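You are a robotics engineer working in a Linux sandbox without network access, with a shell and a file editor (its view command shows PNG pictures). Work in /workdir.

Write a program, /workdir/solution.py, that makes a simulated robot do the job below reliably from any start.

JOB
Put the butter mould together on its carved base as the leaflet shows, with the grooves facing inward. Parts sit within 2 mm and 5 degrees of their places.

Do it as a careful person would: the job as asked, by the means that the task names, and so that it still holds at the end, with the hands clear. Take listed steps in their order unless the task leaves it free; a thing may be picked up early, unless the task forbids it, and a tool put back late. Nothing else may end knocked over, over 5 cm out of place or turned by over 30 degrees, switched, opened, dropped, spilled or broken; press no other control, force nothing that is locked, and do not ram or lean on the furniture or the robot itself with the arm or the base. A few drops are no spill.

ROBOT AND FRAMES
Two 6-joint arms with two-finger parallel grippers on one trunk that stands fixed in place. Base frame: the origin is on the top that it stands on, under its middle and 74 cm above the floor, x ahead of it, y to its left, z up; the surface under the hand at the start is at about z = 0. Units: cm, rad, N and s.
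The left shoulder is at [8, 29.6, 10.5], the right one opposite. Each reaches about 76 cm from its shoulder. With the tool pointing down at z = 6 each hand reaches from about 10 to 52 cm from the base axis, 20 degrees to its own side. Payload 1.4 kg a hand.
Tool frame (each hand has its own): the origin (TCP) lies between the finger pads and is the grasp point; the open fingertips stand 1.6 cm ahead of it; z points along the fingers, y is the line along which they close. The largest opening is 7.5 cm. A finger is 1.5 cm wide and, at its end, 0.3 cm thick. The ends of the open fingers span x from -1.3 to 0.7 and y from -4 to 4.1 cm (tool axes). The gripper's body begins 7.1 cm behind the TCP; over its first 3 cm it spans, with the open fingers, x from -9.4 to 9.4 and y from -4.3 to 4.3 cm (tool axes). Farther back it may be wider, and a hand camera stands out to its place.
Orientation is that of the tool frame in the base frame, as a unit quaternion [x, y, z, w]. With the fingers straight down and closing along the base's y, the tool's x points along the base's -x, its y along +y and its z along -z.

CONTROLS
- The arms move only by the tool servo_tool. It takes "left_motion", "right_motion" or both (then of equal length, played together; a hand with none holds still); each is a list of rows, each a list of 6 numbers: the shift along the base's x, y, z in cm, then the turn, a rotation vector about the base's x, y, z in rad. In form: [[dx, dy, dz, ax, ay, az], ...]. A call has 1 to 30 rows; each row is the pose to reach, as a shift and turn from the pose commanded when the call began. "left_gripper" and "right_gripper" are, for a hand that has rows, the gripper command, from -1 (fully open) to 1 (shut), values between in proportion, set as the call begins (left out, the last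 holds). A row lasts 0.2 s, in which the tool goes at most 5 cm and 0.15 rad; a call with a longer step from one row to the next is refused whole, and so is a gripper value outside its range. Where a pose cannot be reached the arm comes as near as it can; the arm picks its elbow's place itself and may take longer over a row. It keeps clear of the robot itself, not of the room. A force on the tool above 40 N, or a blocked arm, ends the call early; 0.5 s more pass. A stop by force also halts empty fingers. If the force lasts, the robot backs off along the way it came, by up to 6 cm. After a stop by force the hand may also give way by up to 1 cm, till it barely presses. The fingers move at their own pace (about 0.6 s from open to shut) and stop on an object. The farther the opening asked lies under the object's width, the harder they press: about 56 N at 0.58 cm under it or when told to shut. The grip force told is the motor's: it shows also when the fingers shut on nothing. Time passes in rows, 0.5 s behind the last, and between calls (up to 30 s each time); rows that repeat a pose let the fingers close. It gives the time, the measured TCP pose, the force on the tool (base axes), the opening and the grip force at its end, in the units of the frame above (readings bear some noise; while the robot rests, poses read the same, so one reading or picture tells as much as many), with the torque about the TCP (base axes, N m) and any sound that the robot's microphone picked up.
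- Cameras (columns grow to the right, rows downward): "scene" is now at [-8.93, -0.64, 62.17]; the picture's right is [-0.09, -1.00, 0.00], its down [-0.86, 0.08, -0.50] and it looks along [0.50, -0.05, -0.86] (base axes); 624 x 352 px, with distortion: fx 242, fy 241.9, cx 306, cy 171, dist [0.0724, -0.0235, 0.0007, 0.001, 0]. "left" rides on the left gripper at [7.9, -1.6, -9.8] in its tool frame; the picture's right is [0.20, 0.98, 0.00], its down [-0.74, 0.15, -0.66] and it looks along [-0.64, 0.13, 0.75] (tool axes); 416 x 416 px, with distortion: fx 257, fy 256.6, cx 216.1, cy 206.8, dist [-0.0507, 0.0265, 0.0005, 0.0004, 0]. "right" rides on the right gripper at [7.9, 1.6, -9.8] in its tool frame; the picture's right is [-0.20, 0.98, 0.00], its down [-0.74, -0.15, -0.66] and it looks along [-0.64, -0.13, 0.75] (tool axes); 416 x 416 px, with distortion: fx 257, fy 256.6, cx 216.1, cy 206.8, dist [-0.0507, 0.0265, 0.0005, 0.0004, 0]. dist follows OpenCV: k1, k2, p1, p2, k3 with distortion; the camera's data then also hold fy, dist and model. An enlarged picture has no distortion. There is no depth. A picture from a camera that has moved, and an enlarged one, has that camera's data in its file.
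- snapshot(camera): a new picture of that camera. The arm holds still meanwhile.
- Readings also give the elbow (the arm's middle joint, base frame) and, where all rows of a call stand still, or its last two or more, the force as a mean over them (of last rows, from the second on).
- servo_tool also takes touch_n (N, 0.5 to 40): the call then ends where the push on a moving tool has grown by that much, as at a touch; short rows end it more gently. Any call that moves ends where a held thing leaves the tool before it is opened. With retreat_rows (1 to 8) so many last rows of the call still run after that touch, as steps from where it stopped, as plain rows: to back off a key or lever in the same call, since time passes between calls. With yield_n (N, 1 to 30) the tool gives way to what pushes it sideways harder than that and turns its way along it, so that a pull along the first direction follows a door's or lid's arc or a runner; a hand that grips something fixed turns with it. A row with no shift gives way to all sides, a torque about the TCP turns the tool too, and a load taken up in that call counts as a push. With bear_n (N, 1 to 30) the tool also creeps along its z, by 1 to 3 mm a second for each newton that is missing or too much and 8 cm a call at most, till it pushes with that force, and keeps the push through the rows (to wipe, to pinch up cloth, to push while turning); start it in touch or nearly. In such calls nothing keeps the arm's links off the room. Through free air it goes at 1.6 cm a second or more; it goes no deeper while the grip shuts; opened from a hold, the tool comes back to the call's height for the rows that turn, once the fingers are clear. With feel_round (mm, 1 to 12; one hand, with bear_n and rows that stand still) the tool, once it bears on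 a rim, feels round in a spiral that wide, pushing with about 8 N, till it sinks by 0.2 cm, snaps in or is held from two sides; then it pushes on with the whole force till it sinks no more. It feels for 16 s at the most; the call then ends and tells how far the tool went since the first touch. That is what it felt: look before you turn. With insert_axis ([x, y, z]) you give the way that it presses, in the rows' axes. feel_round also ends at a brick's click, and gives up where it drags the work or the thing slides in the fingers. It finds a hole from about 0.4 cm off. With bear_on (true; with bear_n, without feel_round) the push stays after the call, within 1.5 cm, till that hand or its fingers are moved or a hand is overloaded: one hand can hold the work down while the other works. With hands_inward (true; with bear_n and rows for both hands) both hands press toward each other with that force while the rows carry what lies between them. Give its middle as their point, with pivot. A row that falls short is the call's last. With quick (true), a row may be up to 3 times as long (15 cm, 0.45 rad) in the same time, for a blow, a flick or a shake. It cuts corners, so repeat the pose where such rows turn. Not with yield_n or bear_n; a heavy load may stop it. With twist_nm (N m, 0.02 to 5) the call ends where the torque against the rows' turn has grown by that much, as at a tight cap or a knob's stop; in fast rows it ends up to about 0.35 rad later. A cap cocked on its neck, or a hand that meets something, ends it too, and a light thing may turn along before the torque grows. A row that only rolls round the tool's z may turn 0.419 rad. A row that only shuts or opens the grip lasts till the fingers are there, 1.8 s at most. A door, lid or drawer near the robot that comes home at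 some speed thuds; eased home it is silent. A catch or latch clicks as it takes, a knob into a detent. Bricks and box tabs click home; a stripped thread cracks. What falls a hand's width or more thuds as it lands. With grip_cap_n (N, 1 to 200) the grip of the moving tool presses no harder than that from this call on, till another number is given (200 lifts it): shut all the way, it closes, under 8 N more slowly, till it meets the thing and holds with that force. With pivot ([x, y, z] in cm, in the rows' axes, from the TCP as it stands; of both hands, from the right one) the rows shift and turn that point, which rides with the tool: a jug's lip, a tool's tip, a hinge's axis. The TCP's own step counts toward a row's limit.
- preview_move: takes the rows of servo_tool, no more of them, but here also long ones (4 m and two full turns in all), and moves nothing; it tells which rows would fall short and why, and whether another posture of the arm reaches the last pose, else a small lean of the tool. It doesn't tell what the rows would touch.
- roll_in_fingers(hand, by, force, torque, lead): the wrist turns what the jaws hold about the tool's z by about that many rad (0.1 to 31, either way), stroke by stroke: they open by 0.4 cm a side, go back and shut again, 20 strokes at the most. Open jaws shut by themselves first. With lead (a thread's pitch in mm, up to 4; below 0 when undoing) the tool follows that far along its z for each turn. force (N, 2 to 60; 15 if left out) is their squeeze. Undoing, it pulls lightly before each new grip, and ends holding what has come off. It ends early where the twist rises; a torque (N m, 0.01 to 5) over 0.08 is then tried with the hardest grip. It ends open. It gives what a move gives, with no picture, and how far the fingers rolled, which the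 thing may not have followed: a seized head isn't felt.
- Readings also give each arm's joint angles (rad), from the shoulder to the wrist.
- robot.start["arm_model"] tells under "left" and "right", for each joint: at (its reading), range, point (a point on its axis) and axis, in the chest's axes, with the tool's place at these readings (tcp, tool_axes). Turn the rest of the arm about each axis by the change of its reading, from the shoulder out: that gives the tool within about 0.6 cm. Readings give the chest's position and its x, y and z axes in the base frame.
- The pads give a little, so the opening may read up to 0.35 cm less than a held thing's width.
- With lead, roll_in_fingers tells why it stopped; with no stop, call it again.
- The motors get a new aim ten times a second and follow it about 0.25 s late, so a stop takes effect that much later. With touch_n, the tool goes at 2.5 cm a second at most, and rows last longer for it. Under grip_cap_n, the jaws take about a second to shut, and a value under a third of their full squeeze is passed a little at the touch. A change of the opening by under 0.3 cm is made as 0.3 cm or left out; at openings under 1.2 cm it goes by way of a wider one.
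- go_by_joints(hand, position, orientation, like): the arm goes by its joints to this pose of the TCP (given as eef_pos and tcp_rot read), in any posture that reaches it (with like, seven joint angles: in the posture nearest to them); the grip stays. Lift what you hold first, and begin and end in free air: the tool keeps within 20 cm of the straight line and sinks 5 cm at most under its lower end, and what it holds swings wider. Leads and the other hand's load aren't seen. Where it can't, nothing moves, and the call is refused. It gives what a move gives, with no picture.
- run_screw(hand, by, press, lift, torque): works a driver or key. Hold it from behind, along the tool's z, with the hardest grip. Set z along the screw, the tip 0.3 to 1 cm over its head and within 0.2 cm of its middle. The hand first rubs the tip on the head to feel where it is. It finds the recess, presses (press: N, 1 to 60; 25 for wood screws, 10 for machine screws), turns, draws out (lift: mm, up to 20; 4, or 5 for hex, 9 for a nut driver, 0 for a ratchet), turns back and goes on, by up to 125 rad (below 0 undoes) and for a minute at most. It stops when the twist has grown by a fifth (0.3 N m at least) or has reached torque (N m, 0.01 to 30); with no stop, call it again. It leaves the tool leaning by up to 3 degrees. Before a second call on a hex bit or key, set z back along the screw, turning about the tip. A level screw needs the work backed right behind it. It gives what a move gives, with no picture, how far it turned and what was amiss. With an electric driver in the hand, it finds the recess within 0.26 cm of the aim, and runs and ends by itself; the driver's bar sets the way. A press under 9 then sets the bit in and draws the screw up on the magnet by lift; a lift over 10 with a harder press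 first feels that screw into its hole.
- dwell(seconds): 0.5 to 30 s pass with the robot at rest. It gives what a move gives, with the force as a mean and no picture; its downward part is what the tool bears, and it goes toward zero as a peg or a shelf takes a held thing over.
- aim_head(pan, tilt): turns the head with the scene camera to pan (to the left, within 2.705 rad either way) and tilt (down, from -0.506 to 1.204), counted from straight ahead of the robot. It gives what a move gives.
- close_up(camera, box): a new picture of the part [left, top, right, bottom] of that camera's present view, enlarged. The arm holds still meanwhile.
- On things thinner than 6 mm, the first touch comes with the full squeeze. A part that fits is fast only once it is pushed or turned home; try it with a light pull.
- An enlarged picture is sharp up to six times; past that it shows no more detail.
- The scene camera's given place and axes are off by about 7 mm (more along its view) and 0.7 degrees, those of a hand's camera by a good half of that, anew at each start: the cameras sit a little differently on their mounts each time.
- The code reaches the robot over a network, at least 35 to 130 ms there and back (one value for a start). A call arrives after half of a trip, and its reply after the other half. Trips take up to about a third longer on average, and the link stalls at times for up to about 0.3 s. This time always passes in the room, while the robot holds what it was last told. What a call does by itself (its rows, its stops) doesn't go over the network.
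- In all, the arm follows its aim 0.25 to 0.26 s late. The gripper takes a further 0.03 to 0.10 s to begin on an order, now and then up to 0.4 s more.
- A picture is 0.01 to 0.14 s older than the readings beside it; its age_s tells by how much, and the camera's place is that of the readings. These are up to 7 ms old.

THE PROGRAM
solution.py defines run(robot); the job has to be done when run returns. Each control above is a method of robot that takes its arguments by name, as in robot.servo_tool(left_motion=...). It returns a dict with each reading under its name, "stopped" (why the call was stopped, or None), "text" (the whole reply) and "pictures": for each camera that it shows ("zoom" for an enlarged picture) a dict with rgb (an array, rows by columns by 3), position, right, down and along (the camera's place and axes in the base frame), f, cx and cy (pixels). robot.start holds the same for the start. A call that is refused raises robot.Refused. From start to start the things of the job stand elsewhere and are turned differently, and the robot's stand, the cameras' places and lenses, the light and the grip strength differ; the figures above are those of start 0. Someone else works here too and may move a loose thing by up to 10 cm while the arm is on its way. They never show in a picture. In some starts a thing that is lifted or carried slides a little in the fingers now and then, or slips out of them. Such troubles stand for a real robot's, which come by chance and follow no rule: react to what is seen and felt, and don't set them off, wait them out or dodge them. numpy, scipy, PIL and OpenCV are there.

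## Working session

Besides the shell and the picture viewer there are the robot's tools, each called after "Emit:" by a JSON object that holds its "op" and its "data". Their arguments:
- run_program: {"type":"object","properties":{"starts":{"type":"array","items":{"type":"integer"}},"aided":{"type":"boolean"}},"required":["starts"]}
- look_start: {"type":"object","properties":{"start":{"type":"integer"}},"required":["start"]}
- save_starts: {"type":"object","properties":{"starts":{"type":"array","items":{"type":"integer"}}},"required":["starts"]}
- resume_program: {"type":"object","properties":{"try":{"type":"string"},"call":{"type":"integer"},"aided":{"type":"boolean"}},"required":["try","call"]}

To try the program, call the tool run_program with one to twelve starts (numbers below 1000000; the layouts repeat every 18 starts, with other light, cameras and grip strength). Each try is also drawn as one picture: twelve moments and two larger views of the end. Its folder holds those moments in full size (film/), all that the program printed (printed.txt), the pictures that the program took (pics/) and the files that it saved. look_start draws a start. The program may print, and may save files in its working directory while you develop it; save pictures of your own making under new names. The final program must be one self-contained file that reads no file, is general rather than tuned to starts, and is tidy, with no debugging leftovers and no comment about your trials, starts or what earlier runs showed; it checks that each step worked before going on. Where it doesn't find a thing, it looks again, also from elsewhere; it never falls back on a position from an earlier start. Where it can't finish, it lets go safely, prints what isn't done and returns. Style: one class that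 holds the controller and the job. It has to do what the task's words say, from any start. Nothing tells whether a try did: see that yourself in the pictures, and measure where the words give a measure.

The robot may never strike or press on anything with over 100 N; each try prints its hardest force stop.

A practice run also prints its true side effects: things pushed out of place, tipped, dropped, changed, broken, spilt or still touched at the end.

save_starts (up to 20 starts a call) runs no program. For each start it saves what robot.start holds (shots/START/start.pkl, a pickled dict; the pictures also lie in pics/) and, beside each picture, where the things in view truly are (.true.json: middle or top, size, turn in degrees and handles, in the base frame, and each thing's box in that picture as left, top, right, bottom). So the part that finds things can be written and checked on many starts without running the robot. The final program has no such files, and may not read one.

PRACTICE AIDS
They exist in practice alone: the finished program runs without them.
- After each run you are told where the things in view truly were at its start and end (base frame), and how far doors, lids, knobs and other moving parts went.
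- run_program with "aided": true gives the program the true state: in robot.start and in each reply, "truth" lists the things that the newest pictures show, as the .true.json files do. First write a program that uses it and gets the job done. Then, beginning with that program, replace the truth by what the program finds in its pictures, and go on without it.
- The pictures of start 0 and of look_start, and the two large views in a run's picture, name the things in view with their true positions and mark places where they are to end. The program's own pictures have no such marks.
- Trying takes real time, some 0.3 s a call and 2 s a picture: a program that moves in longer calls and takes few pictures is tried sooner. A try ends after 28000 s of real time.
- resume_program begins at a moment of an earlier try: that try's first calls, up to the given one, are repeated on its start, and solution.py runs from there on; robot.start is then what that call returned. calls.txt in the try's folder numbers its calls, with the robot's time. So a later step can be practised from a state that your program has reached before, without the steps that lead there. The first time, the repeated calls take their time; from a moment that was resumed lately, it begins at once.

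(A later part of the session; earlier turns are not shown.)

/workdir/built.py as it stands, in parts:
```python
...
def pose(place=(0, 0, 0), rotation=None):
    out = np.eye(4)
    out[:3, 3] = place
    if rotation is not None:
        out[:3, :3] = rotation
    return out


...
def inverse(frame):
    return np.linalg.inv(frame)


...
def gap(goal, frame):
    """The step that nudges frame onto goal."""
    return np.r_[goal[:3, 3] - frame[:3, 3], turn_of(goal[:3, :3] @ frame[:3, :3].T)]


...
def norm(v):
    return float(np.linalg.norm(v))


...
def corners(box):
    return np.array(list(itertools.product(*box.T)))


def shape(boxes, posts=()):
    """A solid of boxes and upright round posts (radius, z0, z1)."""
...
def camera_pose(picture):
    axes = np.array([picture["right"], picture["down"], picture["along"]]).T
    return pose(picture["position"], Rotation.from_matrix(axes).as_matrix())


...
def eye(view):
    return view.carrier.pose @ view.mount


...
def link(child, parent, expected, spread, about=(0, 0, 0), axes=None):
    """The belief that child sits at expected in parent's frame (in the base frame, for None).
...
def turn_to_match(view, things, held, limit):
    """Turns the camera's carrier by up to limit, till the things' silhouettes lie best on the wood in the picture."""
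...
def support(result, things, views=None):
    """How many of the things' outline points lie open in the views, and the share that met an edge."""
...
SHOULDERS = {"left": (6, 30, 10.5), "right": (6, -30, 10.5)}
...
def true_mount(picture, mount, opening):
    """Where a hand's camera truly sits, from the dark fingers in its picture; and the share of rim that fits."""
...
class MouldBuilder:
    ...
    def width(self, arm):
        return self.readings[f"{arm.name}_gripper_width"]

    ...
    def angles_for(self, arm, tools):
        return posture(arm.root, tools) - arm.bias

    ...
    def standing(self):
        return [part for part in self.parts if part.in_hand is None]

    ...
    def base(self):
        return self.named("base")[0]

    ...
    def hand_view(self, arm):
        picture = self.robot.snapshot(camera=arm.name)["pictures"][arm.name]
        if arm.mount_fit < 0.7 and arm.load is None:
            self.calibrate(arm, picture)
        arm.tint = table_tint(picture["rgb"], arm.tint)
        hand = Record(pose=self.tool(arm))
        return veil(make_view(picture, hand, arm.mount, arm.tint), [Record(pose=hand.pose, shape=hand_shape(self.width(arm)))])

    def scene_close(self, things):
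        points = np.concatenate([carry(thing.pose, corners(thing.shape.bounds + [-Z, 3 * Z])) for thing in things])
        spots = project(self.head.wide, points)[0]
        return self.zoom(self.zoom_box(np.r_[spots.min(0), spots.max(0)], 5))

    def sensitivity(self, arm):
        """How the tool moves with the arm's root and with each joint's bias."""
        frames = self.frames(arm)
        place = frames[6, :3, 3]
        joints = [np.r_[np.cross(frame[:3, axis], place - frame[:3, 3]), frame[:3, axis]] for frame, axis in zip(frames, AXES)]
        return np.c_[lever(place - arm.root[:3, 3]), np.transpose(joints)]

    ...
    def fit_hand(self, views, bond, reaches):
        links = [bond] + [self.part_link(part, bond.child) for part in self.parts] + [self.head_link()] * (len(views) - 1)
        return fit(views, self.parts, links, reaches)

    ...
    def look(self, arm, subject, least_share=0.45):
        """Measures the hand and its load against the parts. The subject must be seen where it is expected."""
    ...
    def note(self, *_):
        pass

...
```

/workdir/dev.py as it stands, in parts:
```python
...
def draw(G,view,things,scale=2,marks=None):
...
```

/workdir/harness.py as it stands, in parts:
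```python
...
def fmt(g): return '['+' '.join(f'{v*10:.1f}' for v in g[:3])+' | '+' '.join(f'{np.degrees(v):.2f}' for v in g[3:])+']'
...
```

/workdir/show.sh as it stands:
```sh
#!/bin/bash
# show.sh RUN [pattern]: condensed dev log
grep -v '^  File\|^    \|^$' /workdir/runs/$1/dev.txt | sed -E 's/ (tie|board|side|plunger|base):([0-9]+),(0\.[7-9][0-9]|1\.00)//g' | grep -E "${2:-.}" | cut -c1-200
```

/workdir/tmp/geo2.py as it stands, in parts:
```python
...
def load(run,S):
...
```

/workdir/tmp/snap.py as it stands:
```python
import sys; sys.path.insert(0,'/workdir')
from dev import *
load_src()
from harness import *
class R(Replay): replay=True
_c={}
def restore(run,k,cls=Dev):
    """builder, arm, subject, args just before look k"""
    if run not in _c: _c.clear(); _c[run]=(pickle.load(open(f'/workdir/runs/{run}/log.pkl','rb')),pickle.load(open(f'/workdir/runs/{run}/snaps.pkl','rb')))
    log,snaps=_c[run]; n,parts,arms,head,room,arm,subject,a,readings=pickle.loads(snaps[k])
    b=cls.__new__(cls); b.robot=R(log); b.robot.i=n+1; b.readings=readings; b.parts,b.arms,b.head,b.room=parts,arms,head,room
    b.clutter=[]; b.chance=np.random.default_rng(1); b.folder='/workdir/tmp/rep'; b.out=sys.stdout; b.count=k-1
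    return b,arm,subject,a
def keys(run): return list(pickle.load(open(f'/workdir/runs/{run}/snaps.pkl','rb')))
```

View /workdir/tmp/v.jpg

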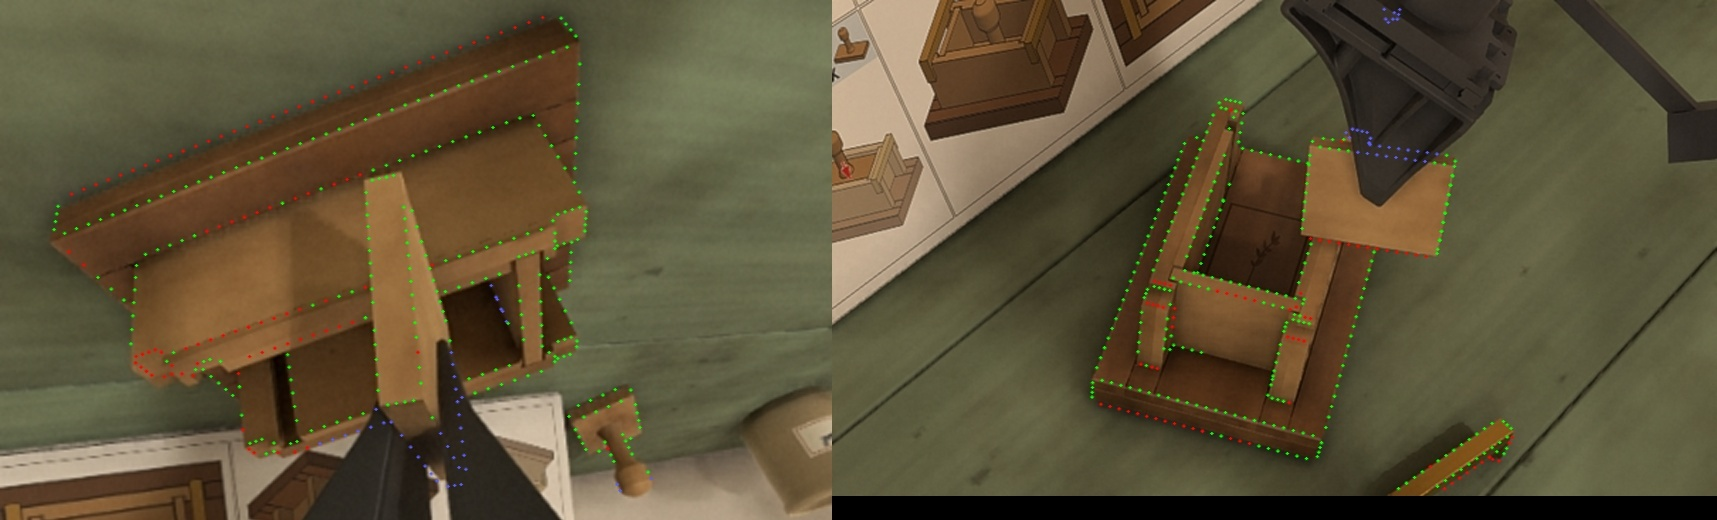

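```bash
cd /workdir && cat > tmp/t1.py <<'E'
exec(open('/workdir/tmp/snap.py').read())
for sweep,reaches in ((0,(7,4,2.5,2)),(0,(14,9,5,3,2)),(0.05,(14,9,5,3,2)),(0.13,(2,)),(0.13,(7,4,2.5,2)),(0.13,(14,)),(0.13,(14,9,5,3,2))):
    b,arm,subject,a=restore('015_start59',24)
    def lock_on(arm,views):
        hand,slope=views[0].carrier,b.sensitivity(arm); spread=slope@arm.doubt@slope.T; bond=link(hand,None,hand.pose,spread)
        if sweep:
            turn_to_match(views[0],b.standing(),[arm.load],sweep); arm.load.pose=hand.pose@arm.load.in_hand
            print('turned',fmt(gap(hand.pose,bond.expected)))
        r=b.fit_hand(views,bond,reaches); b.note(arm,r,sweep); print(support(r,b.standing(),views[:1])); raise KeyError
    b.lock_on=lock_on
    try: b.look(arm,subject)
    except KeyError: pass
E
python3 tmp/t1.py
```

```text
139 206s   look24 r sw=0.00 hand[-2.7 -1.8 2.2 | -0.18 -0.27 0.99] st=2.5 board:95,0.29 board:63,0.68 plunger:32,0.07 side:128,0.34 base:237,0.49 side:144,0.51 tie:39,0.87 load[2.0 0.4 0.1 | 0.01 0.65 0.21]
(np.int64(320), np.float64(0.09742493504388916))
139 206s   look24 r sw=0.00 hand[-7.2 -1.2 1.2 | -0.18 0.70 0.40] st=2.7 board:103,0.39 board:46,0.65 plunger:32,0.07 side:130,0.32 base:245,0.48 side:138,0.55 tie:39,0.87 load[2.0 0.5 -0.8 | -0.01 1.92 0.18]
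(np.int64(321), np.float64(0.10320484492526626))
turned [-9.4 1.3 -5.4 | -1.80 2.76 3.82]
139 206s   look24 r sw=0.05 hand[-14.7 0.3 -3.4 | -0.58 2.31 0.40] st=5.1 board:107,0.51 board:55,0.63 plunger:32,0.10 side:130,0.30 base:254,0.52 side:136,0.65 tie:39,0.87 load[1.9 0.4 -0.0 | -0.01 1.04 0.17]
(np.int64(334), np.float64(0.16768361795357778))
turned [-14.9 -1.4 -13.1 | -5.27 5.26 5.39]
139 206s   look24 r sw=0.13 hand[-17.7 -2.5 -18.4 | -1.66 4.00 1.59] st=8.4 board:106,0.40 board:53,0.64 plunger:16,0.00 side:125,0.29 base:276,0.47 side:143,0.55 tie:39,0.87 load[-2.2 0.0 -2.5 | 0.04 0.32 0.05]
(np.int64(338), np.float64(0.08286775219957129))
turned [-14.9 -1.4 -13.1 | -5.27 5.26 5.39]
139 206s   look24 r sw=0.13 hand[-18.2 -3.0 -21.2 | -2.77 5.37 0.42] st=9.3 board:104,0.90 board:53,0.85 plunger:30,0.90 side:108,0.37 base:261,0.59 side:150,0.61 tie:39,0.87 load[-2.4 0.1 -4.1 | 0.39 -1.85 -0.15]
(np.int64(317), np.float64(0.3236005371702802))
turned [-14.9 -1.4 -13.1 | -5.27 5.26 5.39]
139 206s   look24 r sw=0.13 hand[-19.3 -5.8 -18.9 | -3.15 4.56 0.84] st=9.5 board:105,0.85 board:53,0.79 plunger:16,0.54 side:125,0.32 base:275,0.57 side:143,0.54 tie:39,0.90 load[-4.2 -0.6 -0.6 | 0.21 -2.21 0.01]
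(np.int64(338), np.float64(0.26477825543064587))
turned [-14.9 -1.4 -13.1 | -5.27 5.26 5.39]
139 206s   look24 r sw=0.13 hand[-18.8 -5.2 -30.1 | -1.87 6.95 0.16] st=10.8 board:102,0.83 board:42,0.88 plunger:29,0.96 side:124,0.63 base:268,0.86 side:130,0.87 tie:40,0.82 load[-7.1 -0.3 -8.4 | -0.13 -2.33 -0.10]
(np.int64(327), np.float64(0.7807039036706461))
```

```bash
cd /workdir && cat > tmp/t1.py <<'E'
exec(open('/workdir/tmp/snap.py').read())
b,arm,subject,a=restore('015_start59',24)
log=b.robot.log
def rp(r,n): return pose(r[f'{n}_eef_pos'],Rotation.from_quat(r[f'{n}_tcp_rot']).as_matrix())
m=inverse(rp(log[0][2],'right'))@camera_pose(log[0][2]['pictures']['right'])
p=log[138][2]['pictures']['right']; print({k:v for k,v in p.items() if k!='rgb'})
print('cam vs reading',fmt(gap(camera_pose(p),rp(log[136][2],'right')@m)),'aim',fmt(gap(arm.aim,rp(log[136][2],'right'))))
for i in range(135,143): print(i,log[i][0],log[i][2].get('time'),log[i][2].get('right_eef_pos'),log[i][2].get('right_joint angles'),log[i][2].get('right_force'),len(log[i][1].get('right_motion',[])))
print(log[138][2]['text'])
print(np.array(log[136][1]['right_motion']))
E
python3 tmp/t1.py
```

```text
{'position': array([ 37.03, -28.58,  21.27]), 'right': array([-0.84,  0.47,  0.27]), 'down': array([0.43, 0.28, 0.86]), 'along': array([ 0.33,  0.84, -0.44]), 'f': 257.0, 'cx': 216.1, 'cy': 206.8, 'fy': 256.6, 'dist': array([-0.05,  0.03,  0.  ,  0.  ,  0.  ]), 'model': 'radial', 'age_s': 0.031}
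cam vs reading [-2.4 -1.1 -2.0 | -0.06 0.64 0.02] aim [0.2 1.3 5.7 | 0.45 -0.93 0.34]
135 servo_tool 203.7 [58.05, -35.93, 15.19] [-0.187, 0.897, 0.0, 0.452, 1.363, 1.164, -0.752] [6.0, -0.7, 2.3] 8
136 servo_tool 206.3 [41.18, -17.91, 15.48] [0.222, 0.417, 0.0, 1.197, 1.442, 1.115, -0.972] [0.3, -0.3, -2.1] 10
137 snapshot None None None None 0
138 snapshot None None None None 0
139 close_up None None None None 0
140 servo_tool 211.1 [21.25, -40.38, 28.54] [-0.597, -0.497, 0.0, 1.571, 1.449, 1.573, 0.003] [2.1, 1.5, 1.5] 17
141 snapshot None None None None 0
142 close_up None None None None 0
taken
[[ -0.46   1.08   0.06   0.     0.01   0.03]
 [ -1.5    3.2    0.16   0.     0.04   0.09]
 [ -2.99   5.74   0.27   0.     0.07   0.16]
 [ -4.69   8.15   0.35   0.     0.1    0.23]
 [ -6.58  10.41   0.39  -0.     0.13   0.3 ]
 [ -8.65  12.5    0.4   -0.     0.16   0.37]
 [-10.9   14.41   0.38  -0.     0.19   0.45]
 [-13.3   16.12   0.31  -0.01   0.22   0.52]
 [-15.83  17.62   0.2   -0.01   0.25   0.59]
 [-16.88  18.16   0.15  -0.01   0.26   0.62]]
```

```bash
cd /workdir && cat > tmp/t1.py <<'E'
exec(open('/workdir/tmp/snap.py').read())
b,arm,subject,a=restore('015_start59',24)
v=b.hand_view(arm); s=b.scene_close([subject,arm.load])
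A=draw(globals(),v,b.parts,1.5); B=draw(globals(),s,b.parts,1.2)
h=max(A.shape[0],B.shape[0]); im=np.hstack([np.pad(i,((0,h-i.shape[0]),(0,0),(0,0))) for i in (A,B)])
cv2.imwrite('tmp/v.jpg',im[...,::-1])
# creep statistics
def rp(r,n): return pose(r[f'{n}_eef_pos'],Rotation.from_quat(r[f'{n}_tcp_rot']).as_matrix())
for run in ('015_start59','015_start65','015_start54'):
    log=pickle.load(open(f'runs/{run}/log.pkl','rb')); last=log[0][2]; out=[]
    M={n:inverse(rp(last,n))@camera_pose(last['pictures'][n]) for n in SHOULDERS}
    for i,(name,kw,r) in enumerate(log):
        if 'left_eef_pos' in r: last=r; rows=len(kw.get('right_motion',kw.get('left_motion',[])))
        if name=='snapshot' and kw['camera']!='scene':
            n=kw['camera']; g=gap(camera_pose(r['pictures'][n])@inverse(M[n]),rp(last,n)); out.append(f"{rows}:{norm(g[:3])*10:.1f}")
    print(run,' '.join(out))
E
python3 tmp/t1.py
```

```text
015_start59 11:2.3 5:2.5 19:1.4 17:1.1 17:0.9 2:1.0 5:1.0 13:0.6 6:0.5 10:0.7 17:1.6 17:2.7 2:1.1 5:0.6 13:0.4 5:1.0 10:1.6 17:1.6 17:1.6 14:1.1 5:1.5 10:0.9 6:2.8 10:4.1 16:1.2 17:1.4 17:1.2 14:1.1 17:1.2 5:0.9 19:1.7 5:1.9 19:1.6 17:1.5 17:1.7 17:1.1 5:1.6 15:1.7 9:2.3 6:0.8 17:0.9 17:0.8 17:1.2 5:1.1 12:0.5 7:0.5 11:0.6 17:1.1 17:0.8 16:2.5 17:1.4 17:1.1 15:1.0 17:0.9 17:1.1 15:1.0 5:1.1
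015_start65 16:1.6 10:0.9 10:3.1 17:2.2 17:2.6 2:2.1 5:2.0 15:3.4 5:3.0 19:2.3 17:1.8 17:1.9 2:2.3 5:1.9 15:0.2 5:0.6 7:0.5 17:0.1 17:0.4 14:0.3 17:0.3 17:0.3 13:0.3 5:0.2 10:1.1 6:1.4 11:0.4 17:1.1 17:1.0 14:0.7 5:0.6 12:1.0 6:1.3 9:0.2 17:0.6 17:0.4 17:0.4 5:0.3 9:1.2 7:1.4 16:0.4 17:0.8 17:0.6 17:0.9 5:0.8 10:1.5 4:1.7 9:0.4 17:0.7 17:0.6 16:0.4 12:1.0 17:0.6 17:0.9 16:0.2 17:0.6
015_start54 20:0.8 11:0.6 11:0.4 17:0.5 17:0.8 2:0.6 5:0.3 11:2.3 5:2.5 11:0.2 17:0.4 17:0.5 2:0.5 5:0.3 14:2.0 14:1.7 6:1.8 17:1.6 17:1.7 14:1.6 5:1.5 9:0.8 5:0.4 9:1.6 17:1.5 17:1.0 14:1.4 5:1.4 11:1.5 5:1.1 11:1.0 17:1.5 17:1.6 17:1.7 5:1.6 13:1.9 7:1.7 11:2.5 17:2.5 17:2.2 17:2.5 5:2.4 9:1.6 4:1.5 11:1.0 17:1.0 17:0.7 15:1.2 5:0.8
```

View /workdir/tmp/v.jpg

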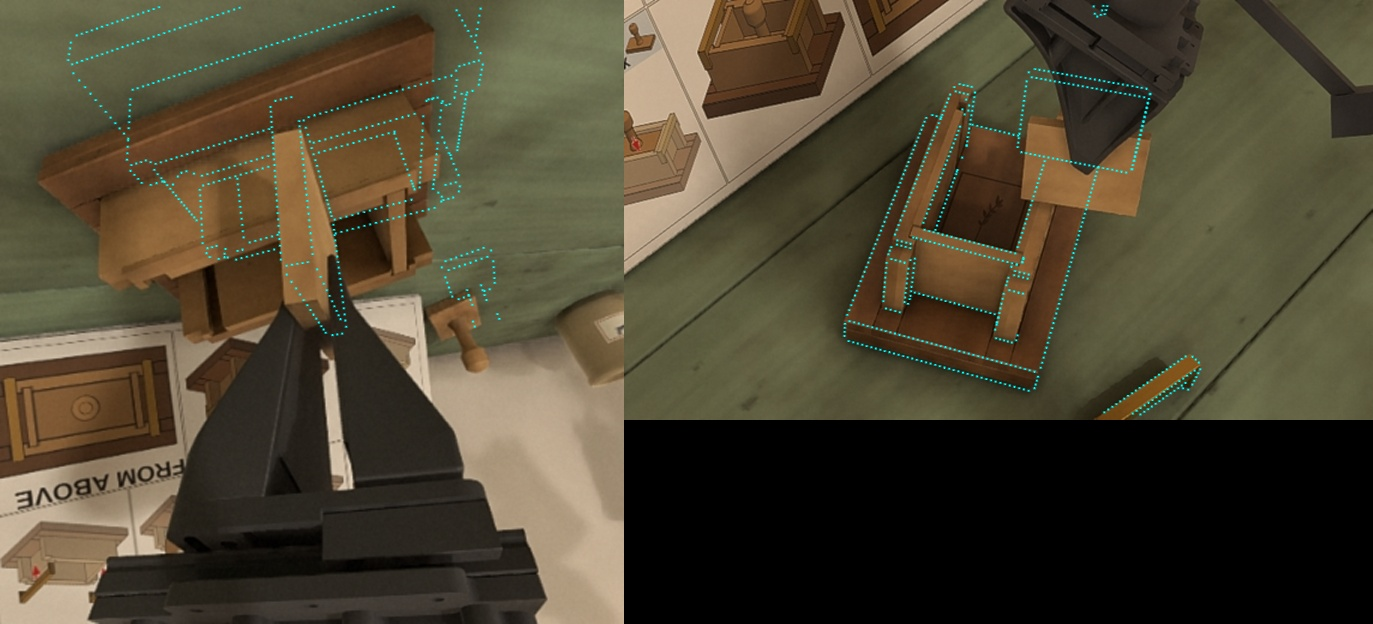

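```bash
cd /workdir && cat > tmp/t1.py <<'E'
exec(open('/workdir/tmp/snap.py').read())
ims=[]
for k in (17,18,22,23,24,26,27,28):
    b,arm,subject,a=restore('015_start59',k)
    p=b.robot.snapshot(camera='right')['pictures']['right']
    m,share=true_mount(p,arm.mount,b.width(arm)); print(k,fmt(gap(m,arm.mount)),round(share,2),p['age_s'],b.readings['right_moment'],b.readings['right_force'])
    if k in(18,24,26): ims.append(p['rgb'])
cv2.imwrite('tmp/v.jpg',np.hstack(ims)[...,::-1])
E
python3 tmp/t1.py; ls runs/015_start59/film
```

```text
17 [-4.7 -3.0 5.9 | -0.28 0.12 -1.11] 0.63 0.024 [0.03, -0.02, 0.01] [1.7, 0.5, 0.9]
18 [-4.3 -2.9 5.1 | -0.27 0.12 -1.13] 0.62 0.035 [0.01, 0.01, -0.04] [-2.2, -1.1, -1.7]
22 [-0.9 -0.3 1.4 | -0.01 0.03 -0.04] 0.99 0.04 [0.01, 0.02, -0.06] [-3.9, 1.0, -2.2]
23 [-2.5 -0.9 3.0 | -0.15 0.27 -0.12] 0.99 0.042 [0.01, 0.07, -0.02] [0.1, 0.0, 0.9]
24 [-3.9 -2.8 4.4 | -0.48 0.10 -0.98] 0.5 0.031 [-0.02, -0.08, 0.02] [0.3, -0.3, -2.1]
26 [-5.1 -2.9 6.7 | -0.16 0.07 -1.11] 0.57 0.03 [-0.03, 0.03, -0.03] [-2.7, -0.2, -2.6]
27 [-2.2 -2.4 1.8 | -0.58 0.09 -0.88] 0.57 0.044 [0.04, -0.01, 0.06] [-4.4, -1.3, -2.3]
28 [-0.9 -2.0 0.0 | -0.41 0.02 -0.97] 0.54 0.024 [-0.01, 0.03, -0.01] [2.0, 0.4, 1.2]
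00_0s.png
01_33s.png
02_50s.png
03_89s.png
04_113s.png
05_142s.png
06_199s.png
07_233s.png
08_308s.png
09_385s.png
10_429s.png
11_465s.png
```

View /workdir/tmp/v.jpg

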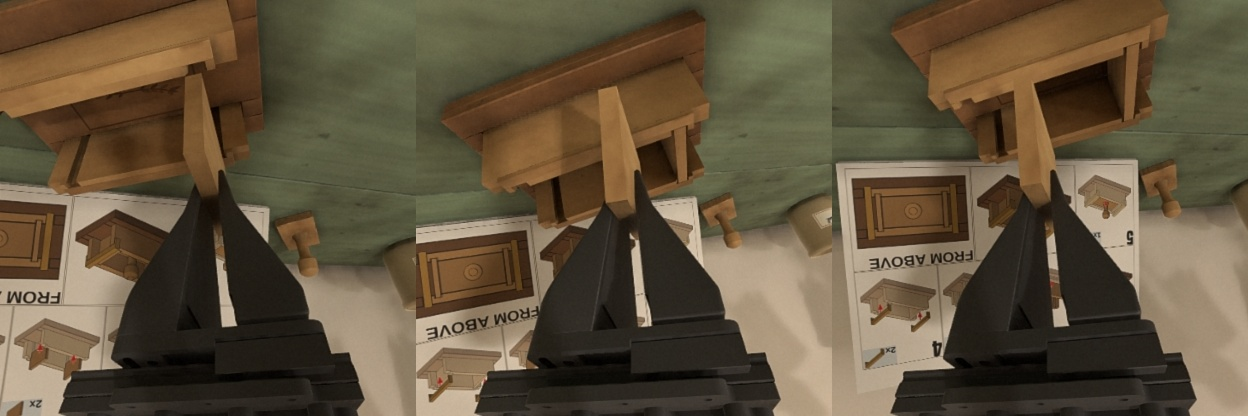

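```bash
cd /workdir && cat > tmp/t1.py <<'E'
exec(open('/workdir/tmp/snap.py').read())
b,arm,subject,a=restore('015_start59',24)
def lock_on(arm,views):
    hand=views[0].carrier; h0=hand.pose; bond=link(hand,None,hand.pose,(3,3,3,.2,.2,.2))
    turn_to_match(views[0],b.standing(),[arm.load],.2); arm.load.pose=hand.pose@arm.load.in_hand
    for rep in range(4):
        r=b.fit_hand(views,bond,(14,9,5,3,2)); b.note(arm,r,0); print(support(r,b.standing(),views[:1]),support(r,[arm.load],views[:1]),support(r,[arm.load],views[1:]))
        arm.load.in_hand=inverse(hand.pose)@arm.load.pose
    q0=b.angles_for(arm,h0); q1=b.angles_for(arm,hand.pose); print('joints',np.degrees(q1-q0))
    print('load in base',gap(inverse(b.base().pose)@arm.load.pose,np.eye(4)),corners(arm.load.shape.bounds)@arm.load.pose[2,:3]+arm.load.pose[2,3])
    raise KeyError
b.lock_on=lock_on
try: b.look(arm,subject)
except KeyError: pass
log=b.robot.log
for i in range(133,148): print(i,log[i][0],log[i][2].get('time'),[ (k,v) for k,v in log[i][2].items() if k not in log[0][2] and k not in('stopped',)], log[i][2].get('right_finger_force'),log[i][2].get('right_gripper_width'))
E
python3 tmp/t1.py; cat runs/015_start59/calls.txt | sed -n 133,145p | cut -c1-150
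```

```text
139 206s   look24 r sw=0.00 hand[-19.9 -6.3 -30.6 | -1.70 7.26 0.20] st=1.4 board:103,0.85 board:37,0.86 plunger:28,0.96 side:125,0.90 base:268,0.85 side:126,0.91 tie:40,0.85 load[-7.3 -0.4 -7.8 | -0.13 -2.02 -0.11]
(np.int64(323), np.float64(0.9057009320217597)) (np.int64(50), np.float64(0.9817695161169937)) (np.int64(53), np.float64(0.7525324126406879))
139 206s   look25 r sw=0.00 hand[-20.3 -6.3 -30.7 | -1.70 7.14 0.13] st=1.4 board:101,0.85 board:36,0.86 plunger:28,0.96 side:125,0.91 base:267,0.85 side:127,0.91 tie:39,0.87 load[-0.1 -0.0 -0.3 | -0.12 -0.30 0.03]
(np.int64(322), np.float64(0.9051660849788244)) (np.int64(49), np.float64(0.9630471357833683)) (np.int64(52), np.float64(0.7671877523361079))
139 206s   look26 r sw=0.00 hand[-20.5 -6.3 -30.7 | -1.70 7.07 0.11] st=1.4 board:101,0.84 board:36,0.86 plunger:28,0.96 side:125,0.91 base:267,0.85 side:127,0.91 tie:40,0.85 load[0.0 -0.0 -0.0 | -0.07 0.00 0.04]
(np.int64(322), np.float64(0.9051709786680979)) (np.int64(49), np.float64(0.944885209564066)) (np.int64(52), np.float64(0.7671885723028914))
139 206s   look27 r sw=0.00 hand[-20.6 -6.3 -30.8 | -1.70 7.02 0.12] st=1.4 board:101,0.84 board:36,0.86 plunger:28,0.96 side:125,0.91 base:267,0.85 side:127,0.91 tie:40,0.85 load[0.0 -0.0 -0.0 | -0.05 -0.01 0.04]
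(np.int64(322), np.float64(0.9051714978885952)) (np.int64(49), np.float64(0.9448872553063625)) (np.int64(52), np.float64(0.7671890641996552))
joints [-0.19  1.06  5.4   0.91 -0.07 -0.35]
load in base [ 2.18  5.9   9.02  0.1  -0.19 -0.01] [ 8.6  13.87  9.26 14.54  8.75 14.02  9.42 14.69]
133 servo_tool 200.0 [('left_mean force', [0.09, -0.18, 0.51]), ('right_mean force', [-4.44, 1.36, -0.38]), ("right joints allow a turn about the tool's z of", [2.793, -1.222])] 53.9 0.7
134 servo_tool 201.4 [("right joints allow a turn about the tool's z of", [2.793, -1.222])] 53.6 0.7
135 servo_tool 203.7 [("right joints allow a turn about the tool's z of", [0.175, -1.222])] 53.7 0.7
136 servo_tool 206.3 [("right joints allow a turn about the tool's z of", [3.142, -1.047])] 54.0 0.7
137 snapshot None [('taken', '')] None None
138 snapshot None [('taken', '')] None None
139 close_up None [('3.44 times; it has an f, cx and cy of its own', '')] None None
140 servo_tool 211.1 [("right joints allow a turn about the tool's z of", [2.443, -2.443])] 54.2 0.7
141 snapshot None [('taken', '')] None None
142 close_up None [('3.53 times; it has an f, cx and cy of its own', '')] None None
143 close_up None [('3.54 times; it has an f, cx and cy of its own', '')] None None
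144 close_up None [('3.52 times; it has an f, cx and cy of its own', '')] None None
145 close_up None [('3.47 times; it has an f, cx and cy of its own', '')] None None
146 close_up None [('3.53 times; it has an f, cx and cy of its own', '')] None None
147 close_up None [('3.52 times; it has an f, cx and cy of its own', '')] None None
133 200.0 s servo_tool
134 201.4 s servo_tool
135 203.7 s servo_tool
136 206.3 s servo_tool
137 206.4 s snapshot
138 206.6 s snapshot
139 206.7 s close_up
140 211.1 s servo_tool
141 211.2 s snapshot
142 211.4 s close_up
143 211.5 s close_up
144 211.7 s close_up
145 211.8 s close_up
```

```bash
cd /workdir && ./show.sh 015_start65 | awk '$1>=100 && $1<=128'; echo; for r in runs/01[45]_*; do grep -h "down seen" $r/dev.txt | awk '{gsub(/\[|\]/,""); printf "%s/%s/%s ", $5,$6,$7} END {print ""}'; done; for r in runs/01[45]_*; do grep -h "entered" $r/dev.txt | awk '{gsub(/\[|\]/,""); printf "%s/%s/%s ", $4,$5,$6} END {print ""}'; done
```

```text
101 155s   look17 r sw=0.00 hand[1.1 0.3 -0.3 | 0.03 -0.20 0.13] st=0.7 load[0.5 -0.4 -1.4 | 0.18 -0.63 -0.38]
105 161s   look18 r sw=0.00 hand[-0.1 -0.1 -0.5 | -0.08 0.05 -0.12] st=0.5 load[0.3 0.1 -1.0 | -0.01 -0.10 0.02]
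108 166s   look19 r sw=0.00 hand[-0.1 0.5 0.2 | -0.03 -0.07 0.09] st=0.6 load[0.1 0.0 -0.1 | 0.03 -0.05 0.00]
108 166s hover seen [1.4 -0.1 0.3 | -0.07 -0.02 -0.05] F [-0.8, 0.2, -0.4] w 0.7
109 171s entered [0.8 -1.5 0.5 | -0.34 -0.21 0.21] F [2.1, 0.5, 0.7] w 0.7
112 174s   look20 r sw=0.00 hand[-0.5 -0.9 0.4 | 0.07 0.04 -0.16] st=0.9 load[-2.4 0.1 3.2 | 0.05 -2.11 -0.04]
112 174s down seen [0.3 -5.6 3.7 | -2.75 -0.16 0.15] F [1.1, -0.6, 4.1] w 0.7
116 180s   look21 r sw=0.00 hand[-0.1 0.7 0.1 | -0.05 -0.09 0.11] st=0.8 load[-1.8 -0.1 0.9 | -0.15 -0.54 -0.13]
116 180s down seen [0.2 -7.4 2.9 | -2.05 0.28 0.35] F [-1.3, -0.7, 2.1] w 0.7
120 188s   look22 r sw=0.00 hand[0.6 0.1 -0.5 | 0.02 0.00 0.03] st=0.5 load[6.8 -0.1 -0.2 | 0.08 1.59 0.04]
120 188s hover seen [0.4 7.5 -0.9 | 1.55 0.19 0.01] F [-3.1, -0.8, -0.8] w 0.7
121 193s entered [0.7 0.6 -0.7 | -0.00 -0.22 0.08] F [0.3, -0.9, -2.1] w 0.7
124 196s   look23 r sw=0.00 hand[-0.2 -0.8 0.2 | 0.01 -0.06 -0.15] st=0.7 load[-0.3 -0.1 0.4 | 0.07 0.06 -0.00]
124 196s down seen [0.4 0.0 1.9 | -0.26 -0.25 0.03] F [1.7, 0.9, 1.4] w 0.7
128 199s   look24 r sw=0.00 hand[0.2 -0.0 -0.3 | 0.02 -0.06 -0.02] st=0.5
128 199s seat board 69 1.00 [0.4 0.1 1.2 | -0.44 0.24 0.06]
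128 199s plan board at [ 56.3 -29. ] n=1 right cost 6.0 slant 30 twist -20 pad [0.  0.  4.4] -> seat [5.8 0.  2.2]

0.5/-0.5/1.7 0.3/-0.6/1.6 0.6/0.2/2.2 0.4/0.1/1.4 -0.1/-0.2/0.3 1.0/-1.3/2.4 -0.9/0.2/2.2 
-0.6/-0.3/1.0 -0.1/-0.5/0.8 -0.4/-0.6/0.9 -0.5/1.7/1.7 0.2/1.2/0.2 0.6/0.5/1.1 0.0/0.7/3.2 
-0.7/-0.0/2.1 -1.0/-0.0/0.8 -0.4/0.1/1.8 -0.7/-0.1/3.7 -0.4/0.3/0.5 -0.3/0.2/1.8 1.6/1.5/2.8 
0.2/-0.2/1.6 -0.2/0.2/1.6 0.6/-0.6/4.2 0.9/-0.2/4.3 -0.5/0.0/2.5 0.5/-0.2/1.4 0.7/0.3/1.2 
-0.9/0.0/0.9 -0.4/0.3/2.7 -0.4/0.7/1.8 0.0/-0.9/1.3 0.2/0.4/-0.5 -1.0/-0.5/0.6 -0.2/-0.1/2.3 
-0.1/-0.1/1.7 0.1/0.4/0.5 0.5/0.7/3.0 -0.0/-0.2/4.7 -0.3/-0.8/1.2 0.5/0.3/-0.2 0.0/0.2/0.1 -15.6/13.4/56.5 -18.6/17.1/56.7 -2.5/0.8/5.4 -3.7/1.1/5.7 -0.1/-1.0/3.0 
0.8/0.2/0.7 1.1/0.2/1.1 0.2/-0.1/1.6 -0.1/0.9/0.9 0.6/-0.6/1.1 1.2/0.4/1.1 -0.6/0.0/0.8 
-0.7/-0.1/1.2 -0.7/-0.2/2.0 0.3/-5.6/3.7 0.2/-7.4/2.9 0.4/0.0/1.9 -0.1/0.4/1.8 -0.5/1.8/1.5 0.7/-0.8/1.8 -0.1/-9.9/51.1 -1.8/-7.5/48.7 
0.1/0.6/1.0 0.5/-0.7/1.0 0.3/-0.9/-0.3 0.7/-0.1/-1.7 1.4/-0.2/0.7 0.8/-0.5/0.5 1.3/-0.2/0.7 
0.1/-0.4/0.8 -0.2/-0.1/0.2 -0.7/0.9/0.6 -0.0/1.2/0.4 -0.0/0.1/0.5 -0.6/0.5/-0.5 0.1/-0.4/0.4 
-0.4/0.1/1.6 -0.7/-0.9/0.2 0.3/0.8/0.6 -0.1/-0.1/1.2 0.4/-0.1/0.4 -0.5/0.2/0.3 -0.4/0.2/-1.0 
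0.0/0.6/1.1 0.3/0.2/0.8 0.8/0.0/0.4 0.7/-0.0/0.5 1.1/-0.1/-0.3 -0.2/0.5/-1.3 2.0/1.1/1.4 
-0.2/-0.2/-0.0 0.0/0.4/1.8 0.7/0.3/0.5 -0.1/-0.0/0.4 0.6/-0.1/0.2 1.8/-0.0/1.4 0.6/0.7/-1.1 
0.9/-0.7/0.7 0.2/0.8/0.1 0.9/-0.7/0.6 0.2/1.3/3.1 0.1/-0.8/-1.3 -0.0/-0.4/2.4 -0.9/2.1/2.1 0.4/1.3/0.8 1.5/-1.4/-1.7 
-0.2/0.5/0.6 0.4/0.7/0.2 -0.3/0.4/-0.2 -0.3/0.5/0.3 0.8/-0.3/0.8 -0.2/0.9/0.5 0.1/0.9/1.2 
0.6/0.7/0.9 0.3/0.0/1.0 0.8/-1.5/0.5 0.7/0.6/-0.7 -0.1/-1.8/0.5 -0.0/0.7/0.7 0.3/0.3/-0.8 -0.6/-1.4/3.0 -0.1/-3.1/1.5 
```

```bash
cd /workdir && ./show.sh 015_start60 | awk '$1>=255' | cut -c1-170; python3 -c "
import cv2,numpy as np
ims=[cv2.imread(f'runs/015_start65/look{n:03d}.jpg')[:500] for n in (19,20,22)]
cv2.imwrite('tmp/v.jpg',cv2.resize(np.vstack(ims),None,fx=.8,fy=.8,interpolation=cv2.INTER_AREA))"
```

```text
258 390s   look48 l sw=0.43 hand[-0.3 9.3 -3.3 | 0.09 0.97 0.60] st=0.8
258 390s plan plunger at [21.69 24.21] n=1 left cost 0.9 slant 22 twist 0 pad [0.  0.  7.1] -> seat [0.  0.  2.2]
261 393s   look49 l sw=0.13 hand[0.1 0.4 0.3 | 0.05 0.08 -0.03] st=0.4
264 399s at grip [0.2 0.2 -0.6 | 0.32 0.22 -0.07] F [-0.4, -0.5, 1.0] w 5.0
266 402s plan plunger at [21.53 24.26] n=1 left cost 0.8 slant 22 twist 0 pad [-0.  -0.   7.1] -> seat [0.  0.  2.2]
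271 408s   look50 l sw=0.20 hand[-1.9 2.1 -1.5 | 0.70 -0.01 -0.16] st=0.8 load[0.4 0.1 -1.0 | -0.02 -0.46 -0.34]
275 415s   look51 l sw=0.14 hand[-1.7 -1.2 -1.0 | 0.22 -0.01 -0.05] st=0.7 load[-0.8 0.1 0.2 | 0.12 0.68 0.02]
279 421s   look52 l sw=0.00 hand[0.6 0.3 -0.4 | 0.05 0.02 0.05] st=0.4 side:29,0.68 board:25,0.63 load[0.4 0.1 0.2 | 0.07 -0.46 0.06]
279 421s hover seen [1.6 0.8 0.0 | -0.22 0.12 0.24] F [0.8, -2.1, -0.4] w 2.84
280 426s entered [0.1 0.9 1.2 | -0.09 0.05 0.34] F [0.3, -0.5, -0.8] w 2.84
283 430s   look53 l sw=0.00 hand[0.1 -0.5 -0.4 | 0.04 0.03 -0.16] st=0.5 load[0.7 -0.1 0.4 | 0.24 -0.67 0.43]
283 430s down seen [-0.6 0.0 0.8 | -0.57 0.19 -0.54] F [1.1, -1.8, 1.6] w 2.84
287 433s   look54 l sw=0.00 hand[0.3 0.2 0.0 | 0.01 -0.01 0.12] st=0.3
287 433s seat plunger 73 0.84 [-0.4 0.3 0.3 | -0.73 0.11 -0.25]
292 440s survey: board(21.0,-12.7,5.0)S tie(19.7,-13.7,7.1)S plunger(25.4,-9.0,6.4)S tie(31.1,-4.1,7.2)S side(27.8,-11.9,4.6)S board(29.9,-5.1,5.0)S base(25.5,-9.0,1.1) s
```

View /workdir/tmp/v.jpg

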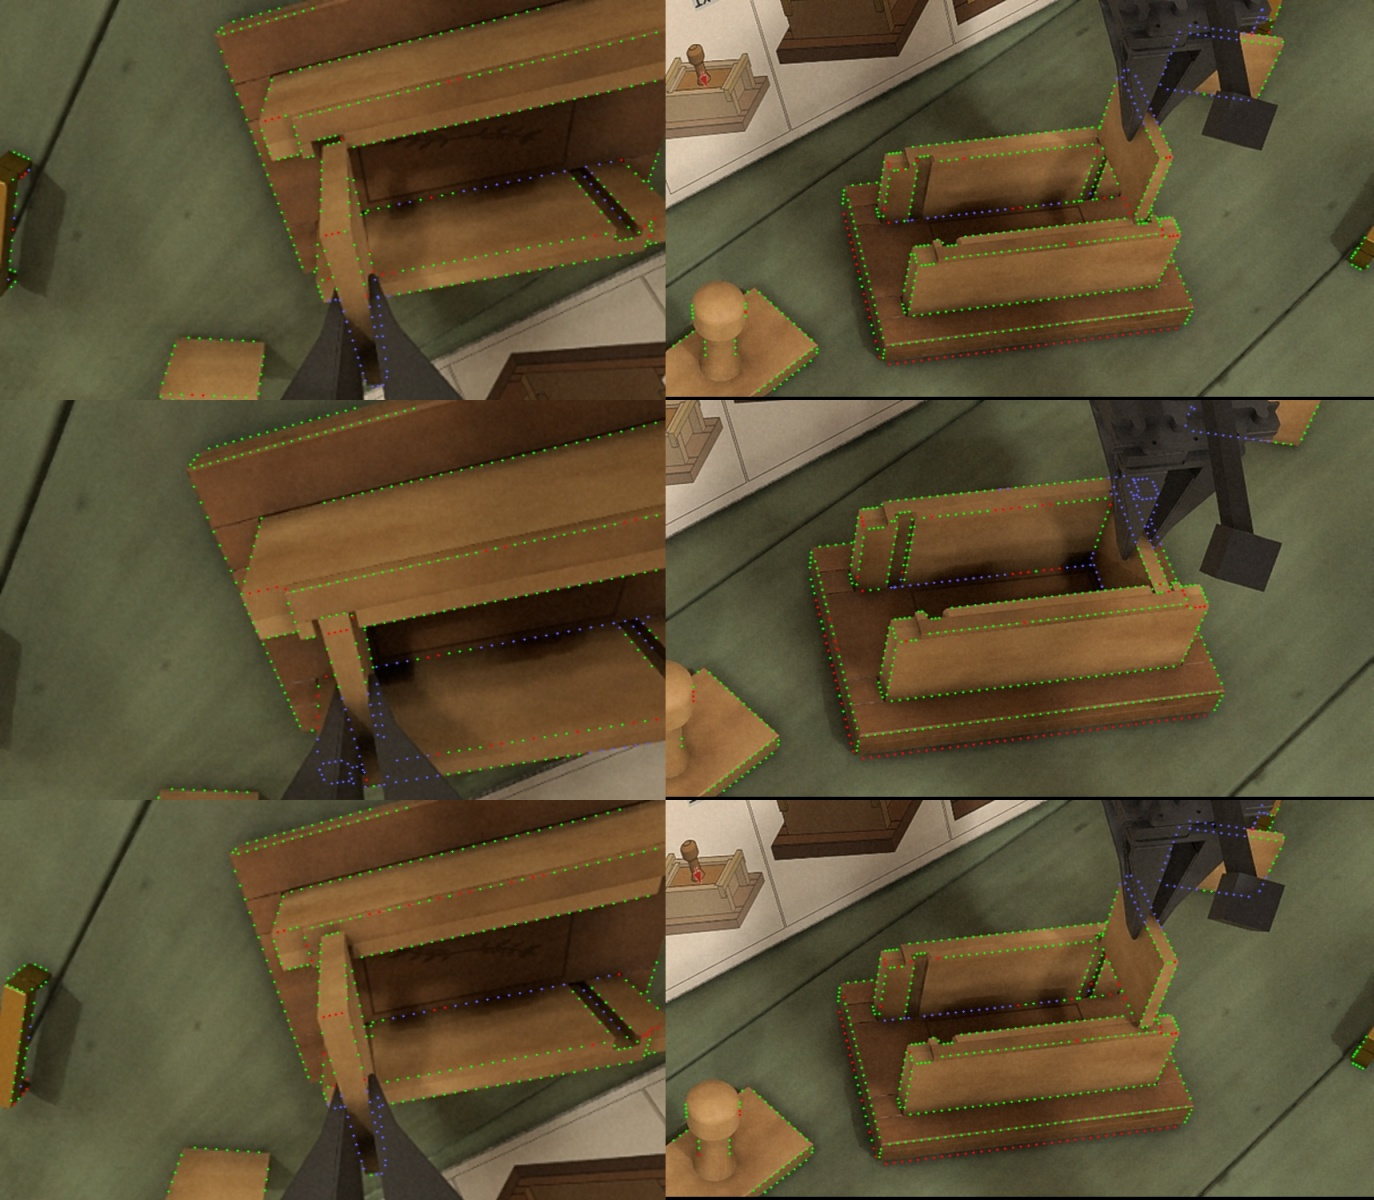

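```bash
cd /workdir && ./show.sh 015_start59 | awk '$1>=255' | cut -c1-170;  python3 -c "
import cv2,numpy as np
ims=[cv2.imread(f'runs/015_start59/look{n:03d}.jpg')[:500] for n in (50,51,53)]
cv2.imwrite('tmp/v.jpg',cv2.resize(np.vstack(ims),None,fx=.8,fy=.8,interpolation=cv2.INTER_AREA))"
```

```text
257 385s   look48 l sw=0.16 hand[-1.1 2.2 -0.7 | 0.41 -0.57 -0.06] st=1.6 load[-1.7 0.4 0.5 | 0.15 0.13 0.02]
261 392s   look49 l sw=0.12 hand[-1.1 -1.3 -1.3 | 0.04 0.06 -0.22] st=0.8 load[0.4 -0.0 -0.4 | 0.00 -0.31 -0.05]
264 397s   look50 l sw=0.00 hand[-0.3 -0.2 -0.4 | 0.08 0.02 -0.10] st=0.4 load[0.1 0.0 0.3 | -0.05 -0.24 -0.09]
264 397s hover seen [-0.3 1.3 -2.9 | 0.45 -0.01 -0.18] F [2.8, -1.4, 1.1] w 2.81
265 402s entered [-0.9 2.1 2.1 | 0.55 0.56 0.01] F [5.6, -6.4, 2.1] w 2.81
268 406s   look51 l sw=0.00 hand[-0.4 -1.4 2.9 | -0.33 -0.09 -0.25] st=1.3 plunger:140,0.61 load[-0.2 -0.6 -2.0 | 0.21 5.68 1.84]
268 406s down seen [-15.6 13.4 56.5 | 0.53 4.00 -2.74] F [-4.4, 5.1, 5.0] w 2.85
272 412s   look52 l sw=0.00 hand[-0.2 -0.1 -0.3 | 0.07 0.13 -0.13] st=0.5 plunger:135,0.54 tie:39,0.68 load[-1.5 -0.2 -0.0 | 0.39 6.72 -0.59]
272 412s down seen [-18.6 17.1 56.7 | 1.36 2.77 -1.50] F [-2.4, 2.9, 5.5] w 2.81
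277 421s   look53 l sw=0.00 hand[0.1 0.5 -2.7 | 0.31 0.02 0.13] st=1.6 load[-0.3 -0.3 -0.1 | -0.08 0.69 0.40]
277 421s hover seen [2.7 -1.9 -4.5 | -1.02 -0.36 0.17] F [-0.1, 0.9, -1.4] w 2.81
278 426s entered [0.4 1.3 0.8 | 0.56 0.27 0.23] F [0.1, -0.2, -0.6] w 2.81
281 429s   look54 l sw=0.00 hand[0.4 0.0 -0.3 | -0.02 0.10 0.22] st=0.7 side:104,0.67 tie:167,0.68 load[-1.1 0.0 0.6 | -0.01 0.21 1.60]
281 429s   look55 l sw=0.11 hand[0.8 -0.1 -0.5 | 0.03 0.14 0.10] st=0.7 load[-0.7 0.1 0.8 | -0.01 0.18 1.48]
281 429s down seen [-2.5 0.8 5.4 | -0.24 0.90 -0.58] F [2.4, -3.0, 2.3] w 2.81
284 434s   look56 l sw=0.00 hand[0.5 0.3 0.6 | -0.09 -0.02 0.07] st=0.5 load[-0.4 0.1 -0.0 | 0.01 -0.37 0.83]
284 434s down seen [-3.7 1.1 5.7 | 0.41 2.09 -0.93] F [0.6, 0.5, 0.3] w 2.81
288 442s   look57 l sw=0.00 hand[-0.5 0.2 -0.4 | 0.05 0.03 -0.06] st=0.3 load[1.6 0.5 1.8 | 0.35 2.24 -2.96]
288 442s hover seen [5.6 -0.6 -2.6 | 0.04 -3.56 0.95] F [1.6, -0.4, -1.1] w 2.81
290 449s entered [1.5 -1.4 -1.7 | 0.11 -0.29 0.36] F [-4.5, 3.3, -2.8] w 2.81
293 453s   look58 l sw=0.00 hand[-0.2 0.1 0.3 | 0.02 -0.04 -0.07] st=0.4 load[-1.2 0.0 0.2 | -0.12 -0.05 1.74]
293 453s down seen [-0.1 -1.0 3.0 | -0.90 1.12 -0.50] F [0.8, -0.3, -0.6] w 2.81
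297 456s   look59 l sw=0.00 hand[-0.6 -0.8 -0.4 | -0.04 -0.06 -0.16] st=0.8
297 456s seat plunger 45 0.75 [1.4 0.4 0.3 | -0.26 1.18 -2.12]
297 456s seat plunger 45 0.75 [1.4 0.4 0.3 | -0.26 1.18 -2.12]
304 465s survey: board(49.4,-14.9,5.0)S board(38.4,-11.0,4.9)S plunger(43.8,-12.8,6.4)S side(42.6,-16.3,4.5)S tie(51.2,-15.4,7.2)S base(43.9,-12.8,1.1) side(45.0,-9.3,4.5
```

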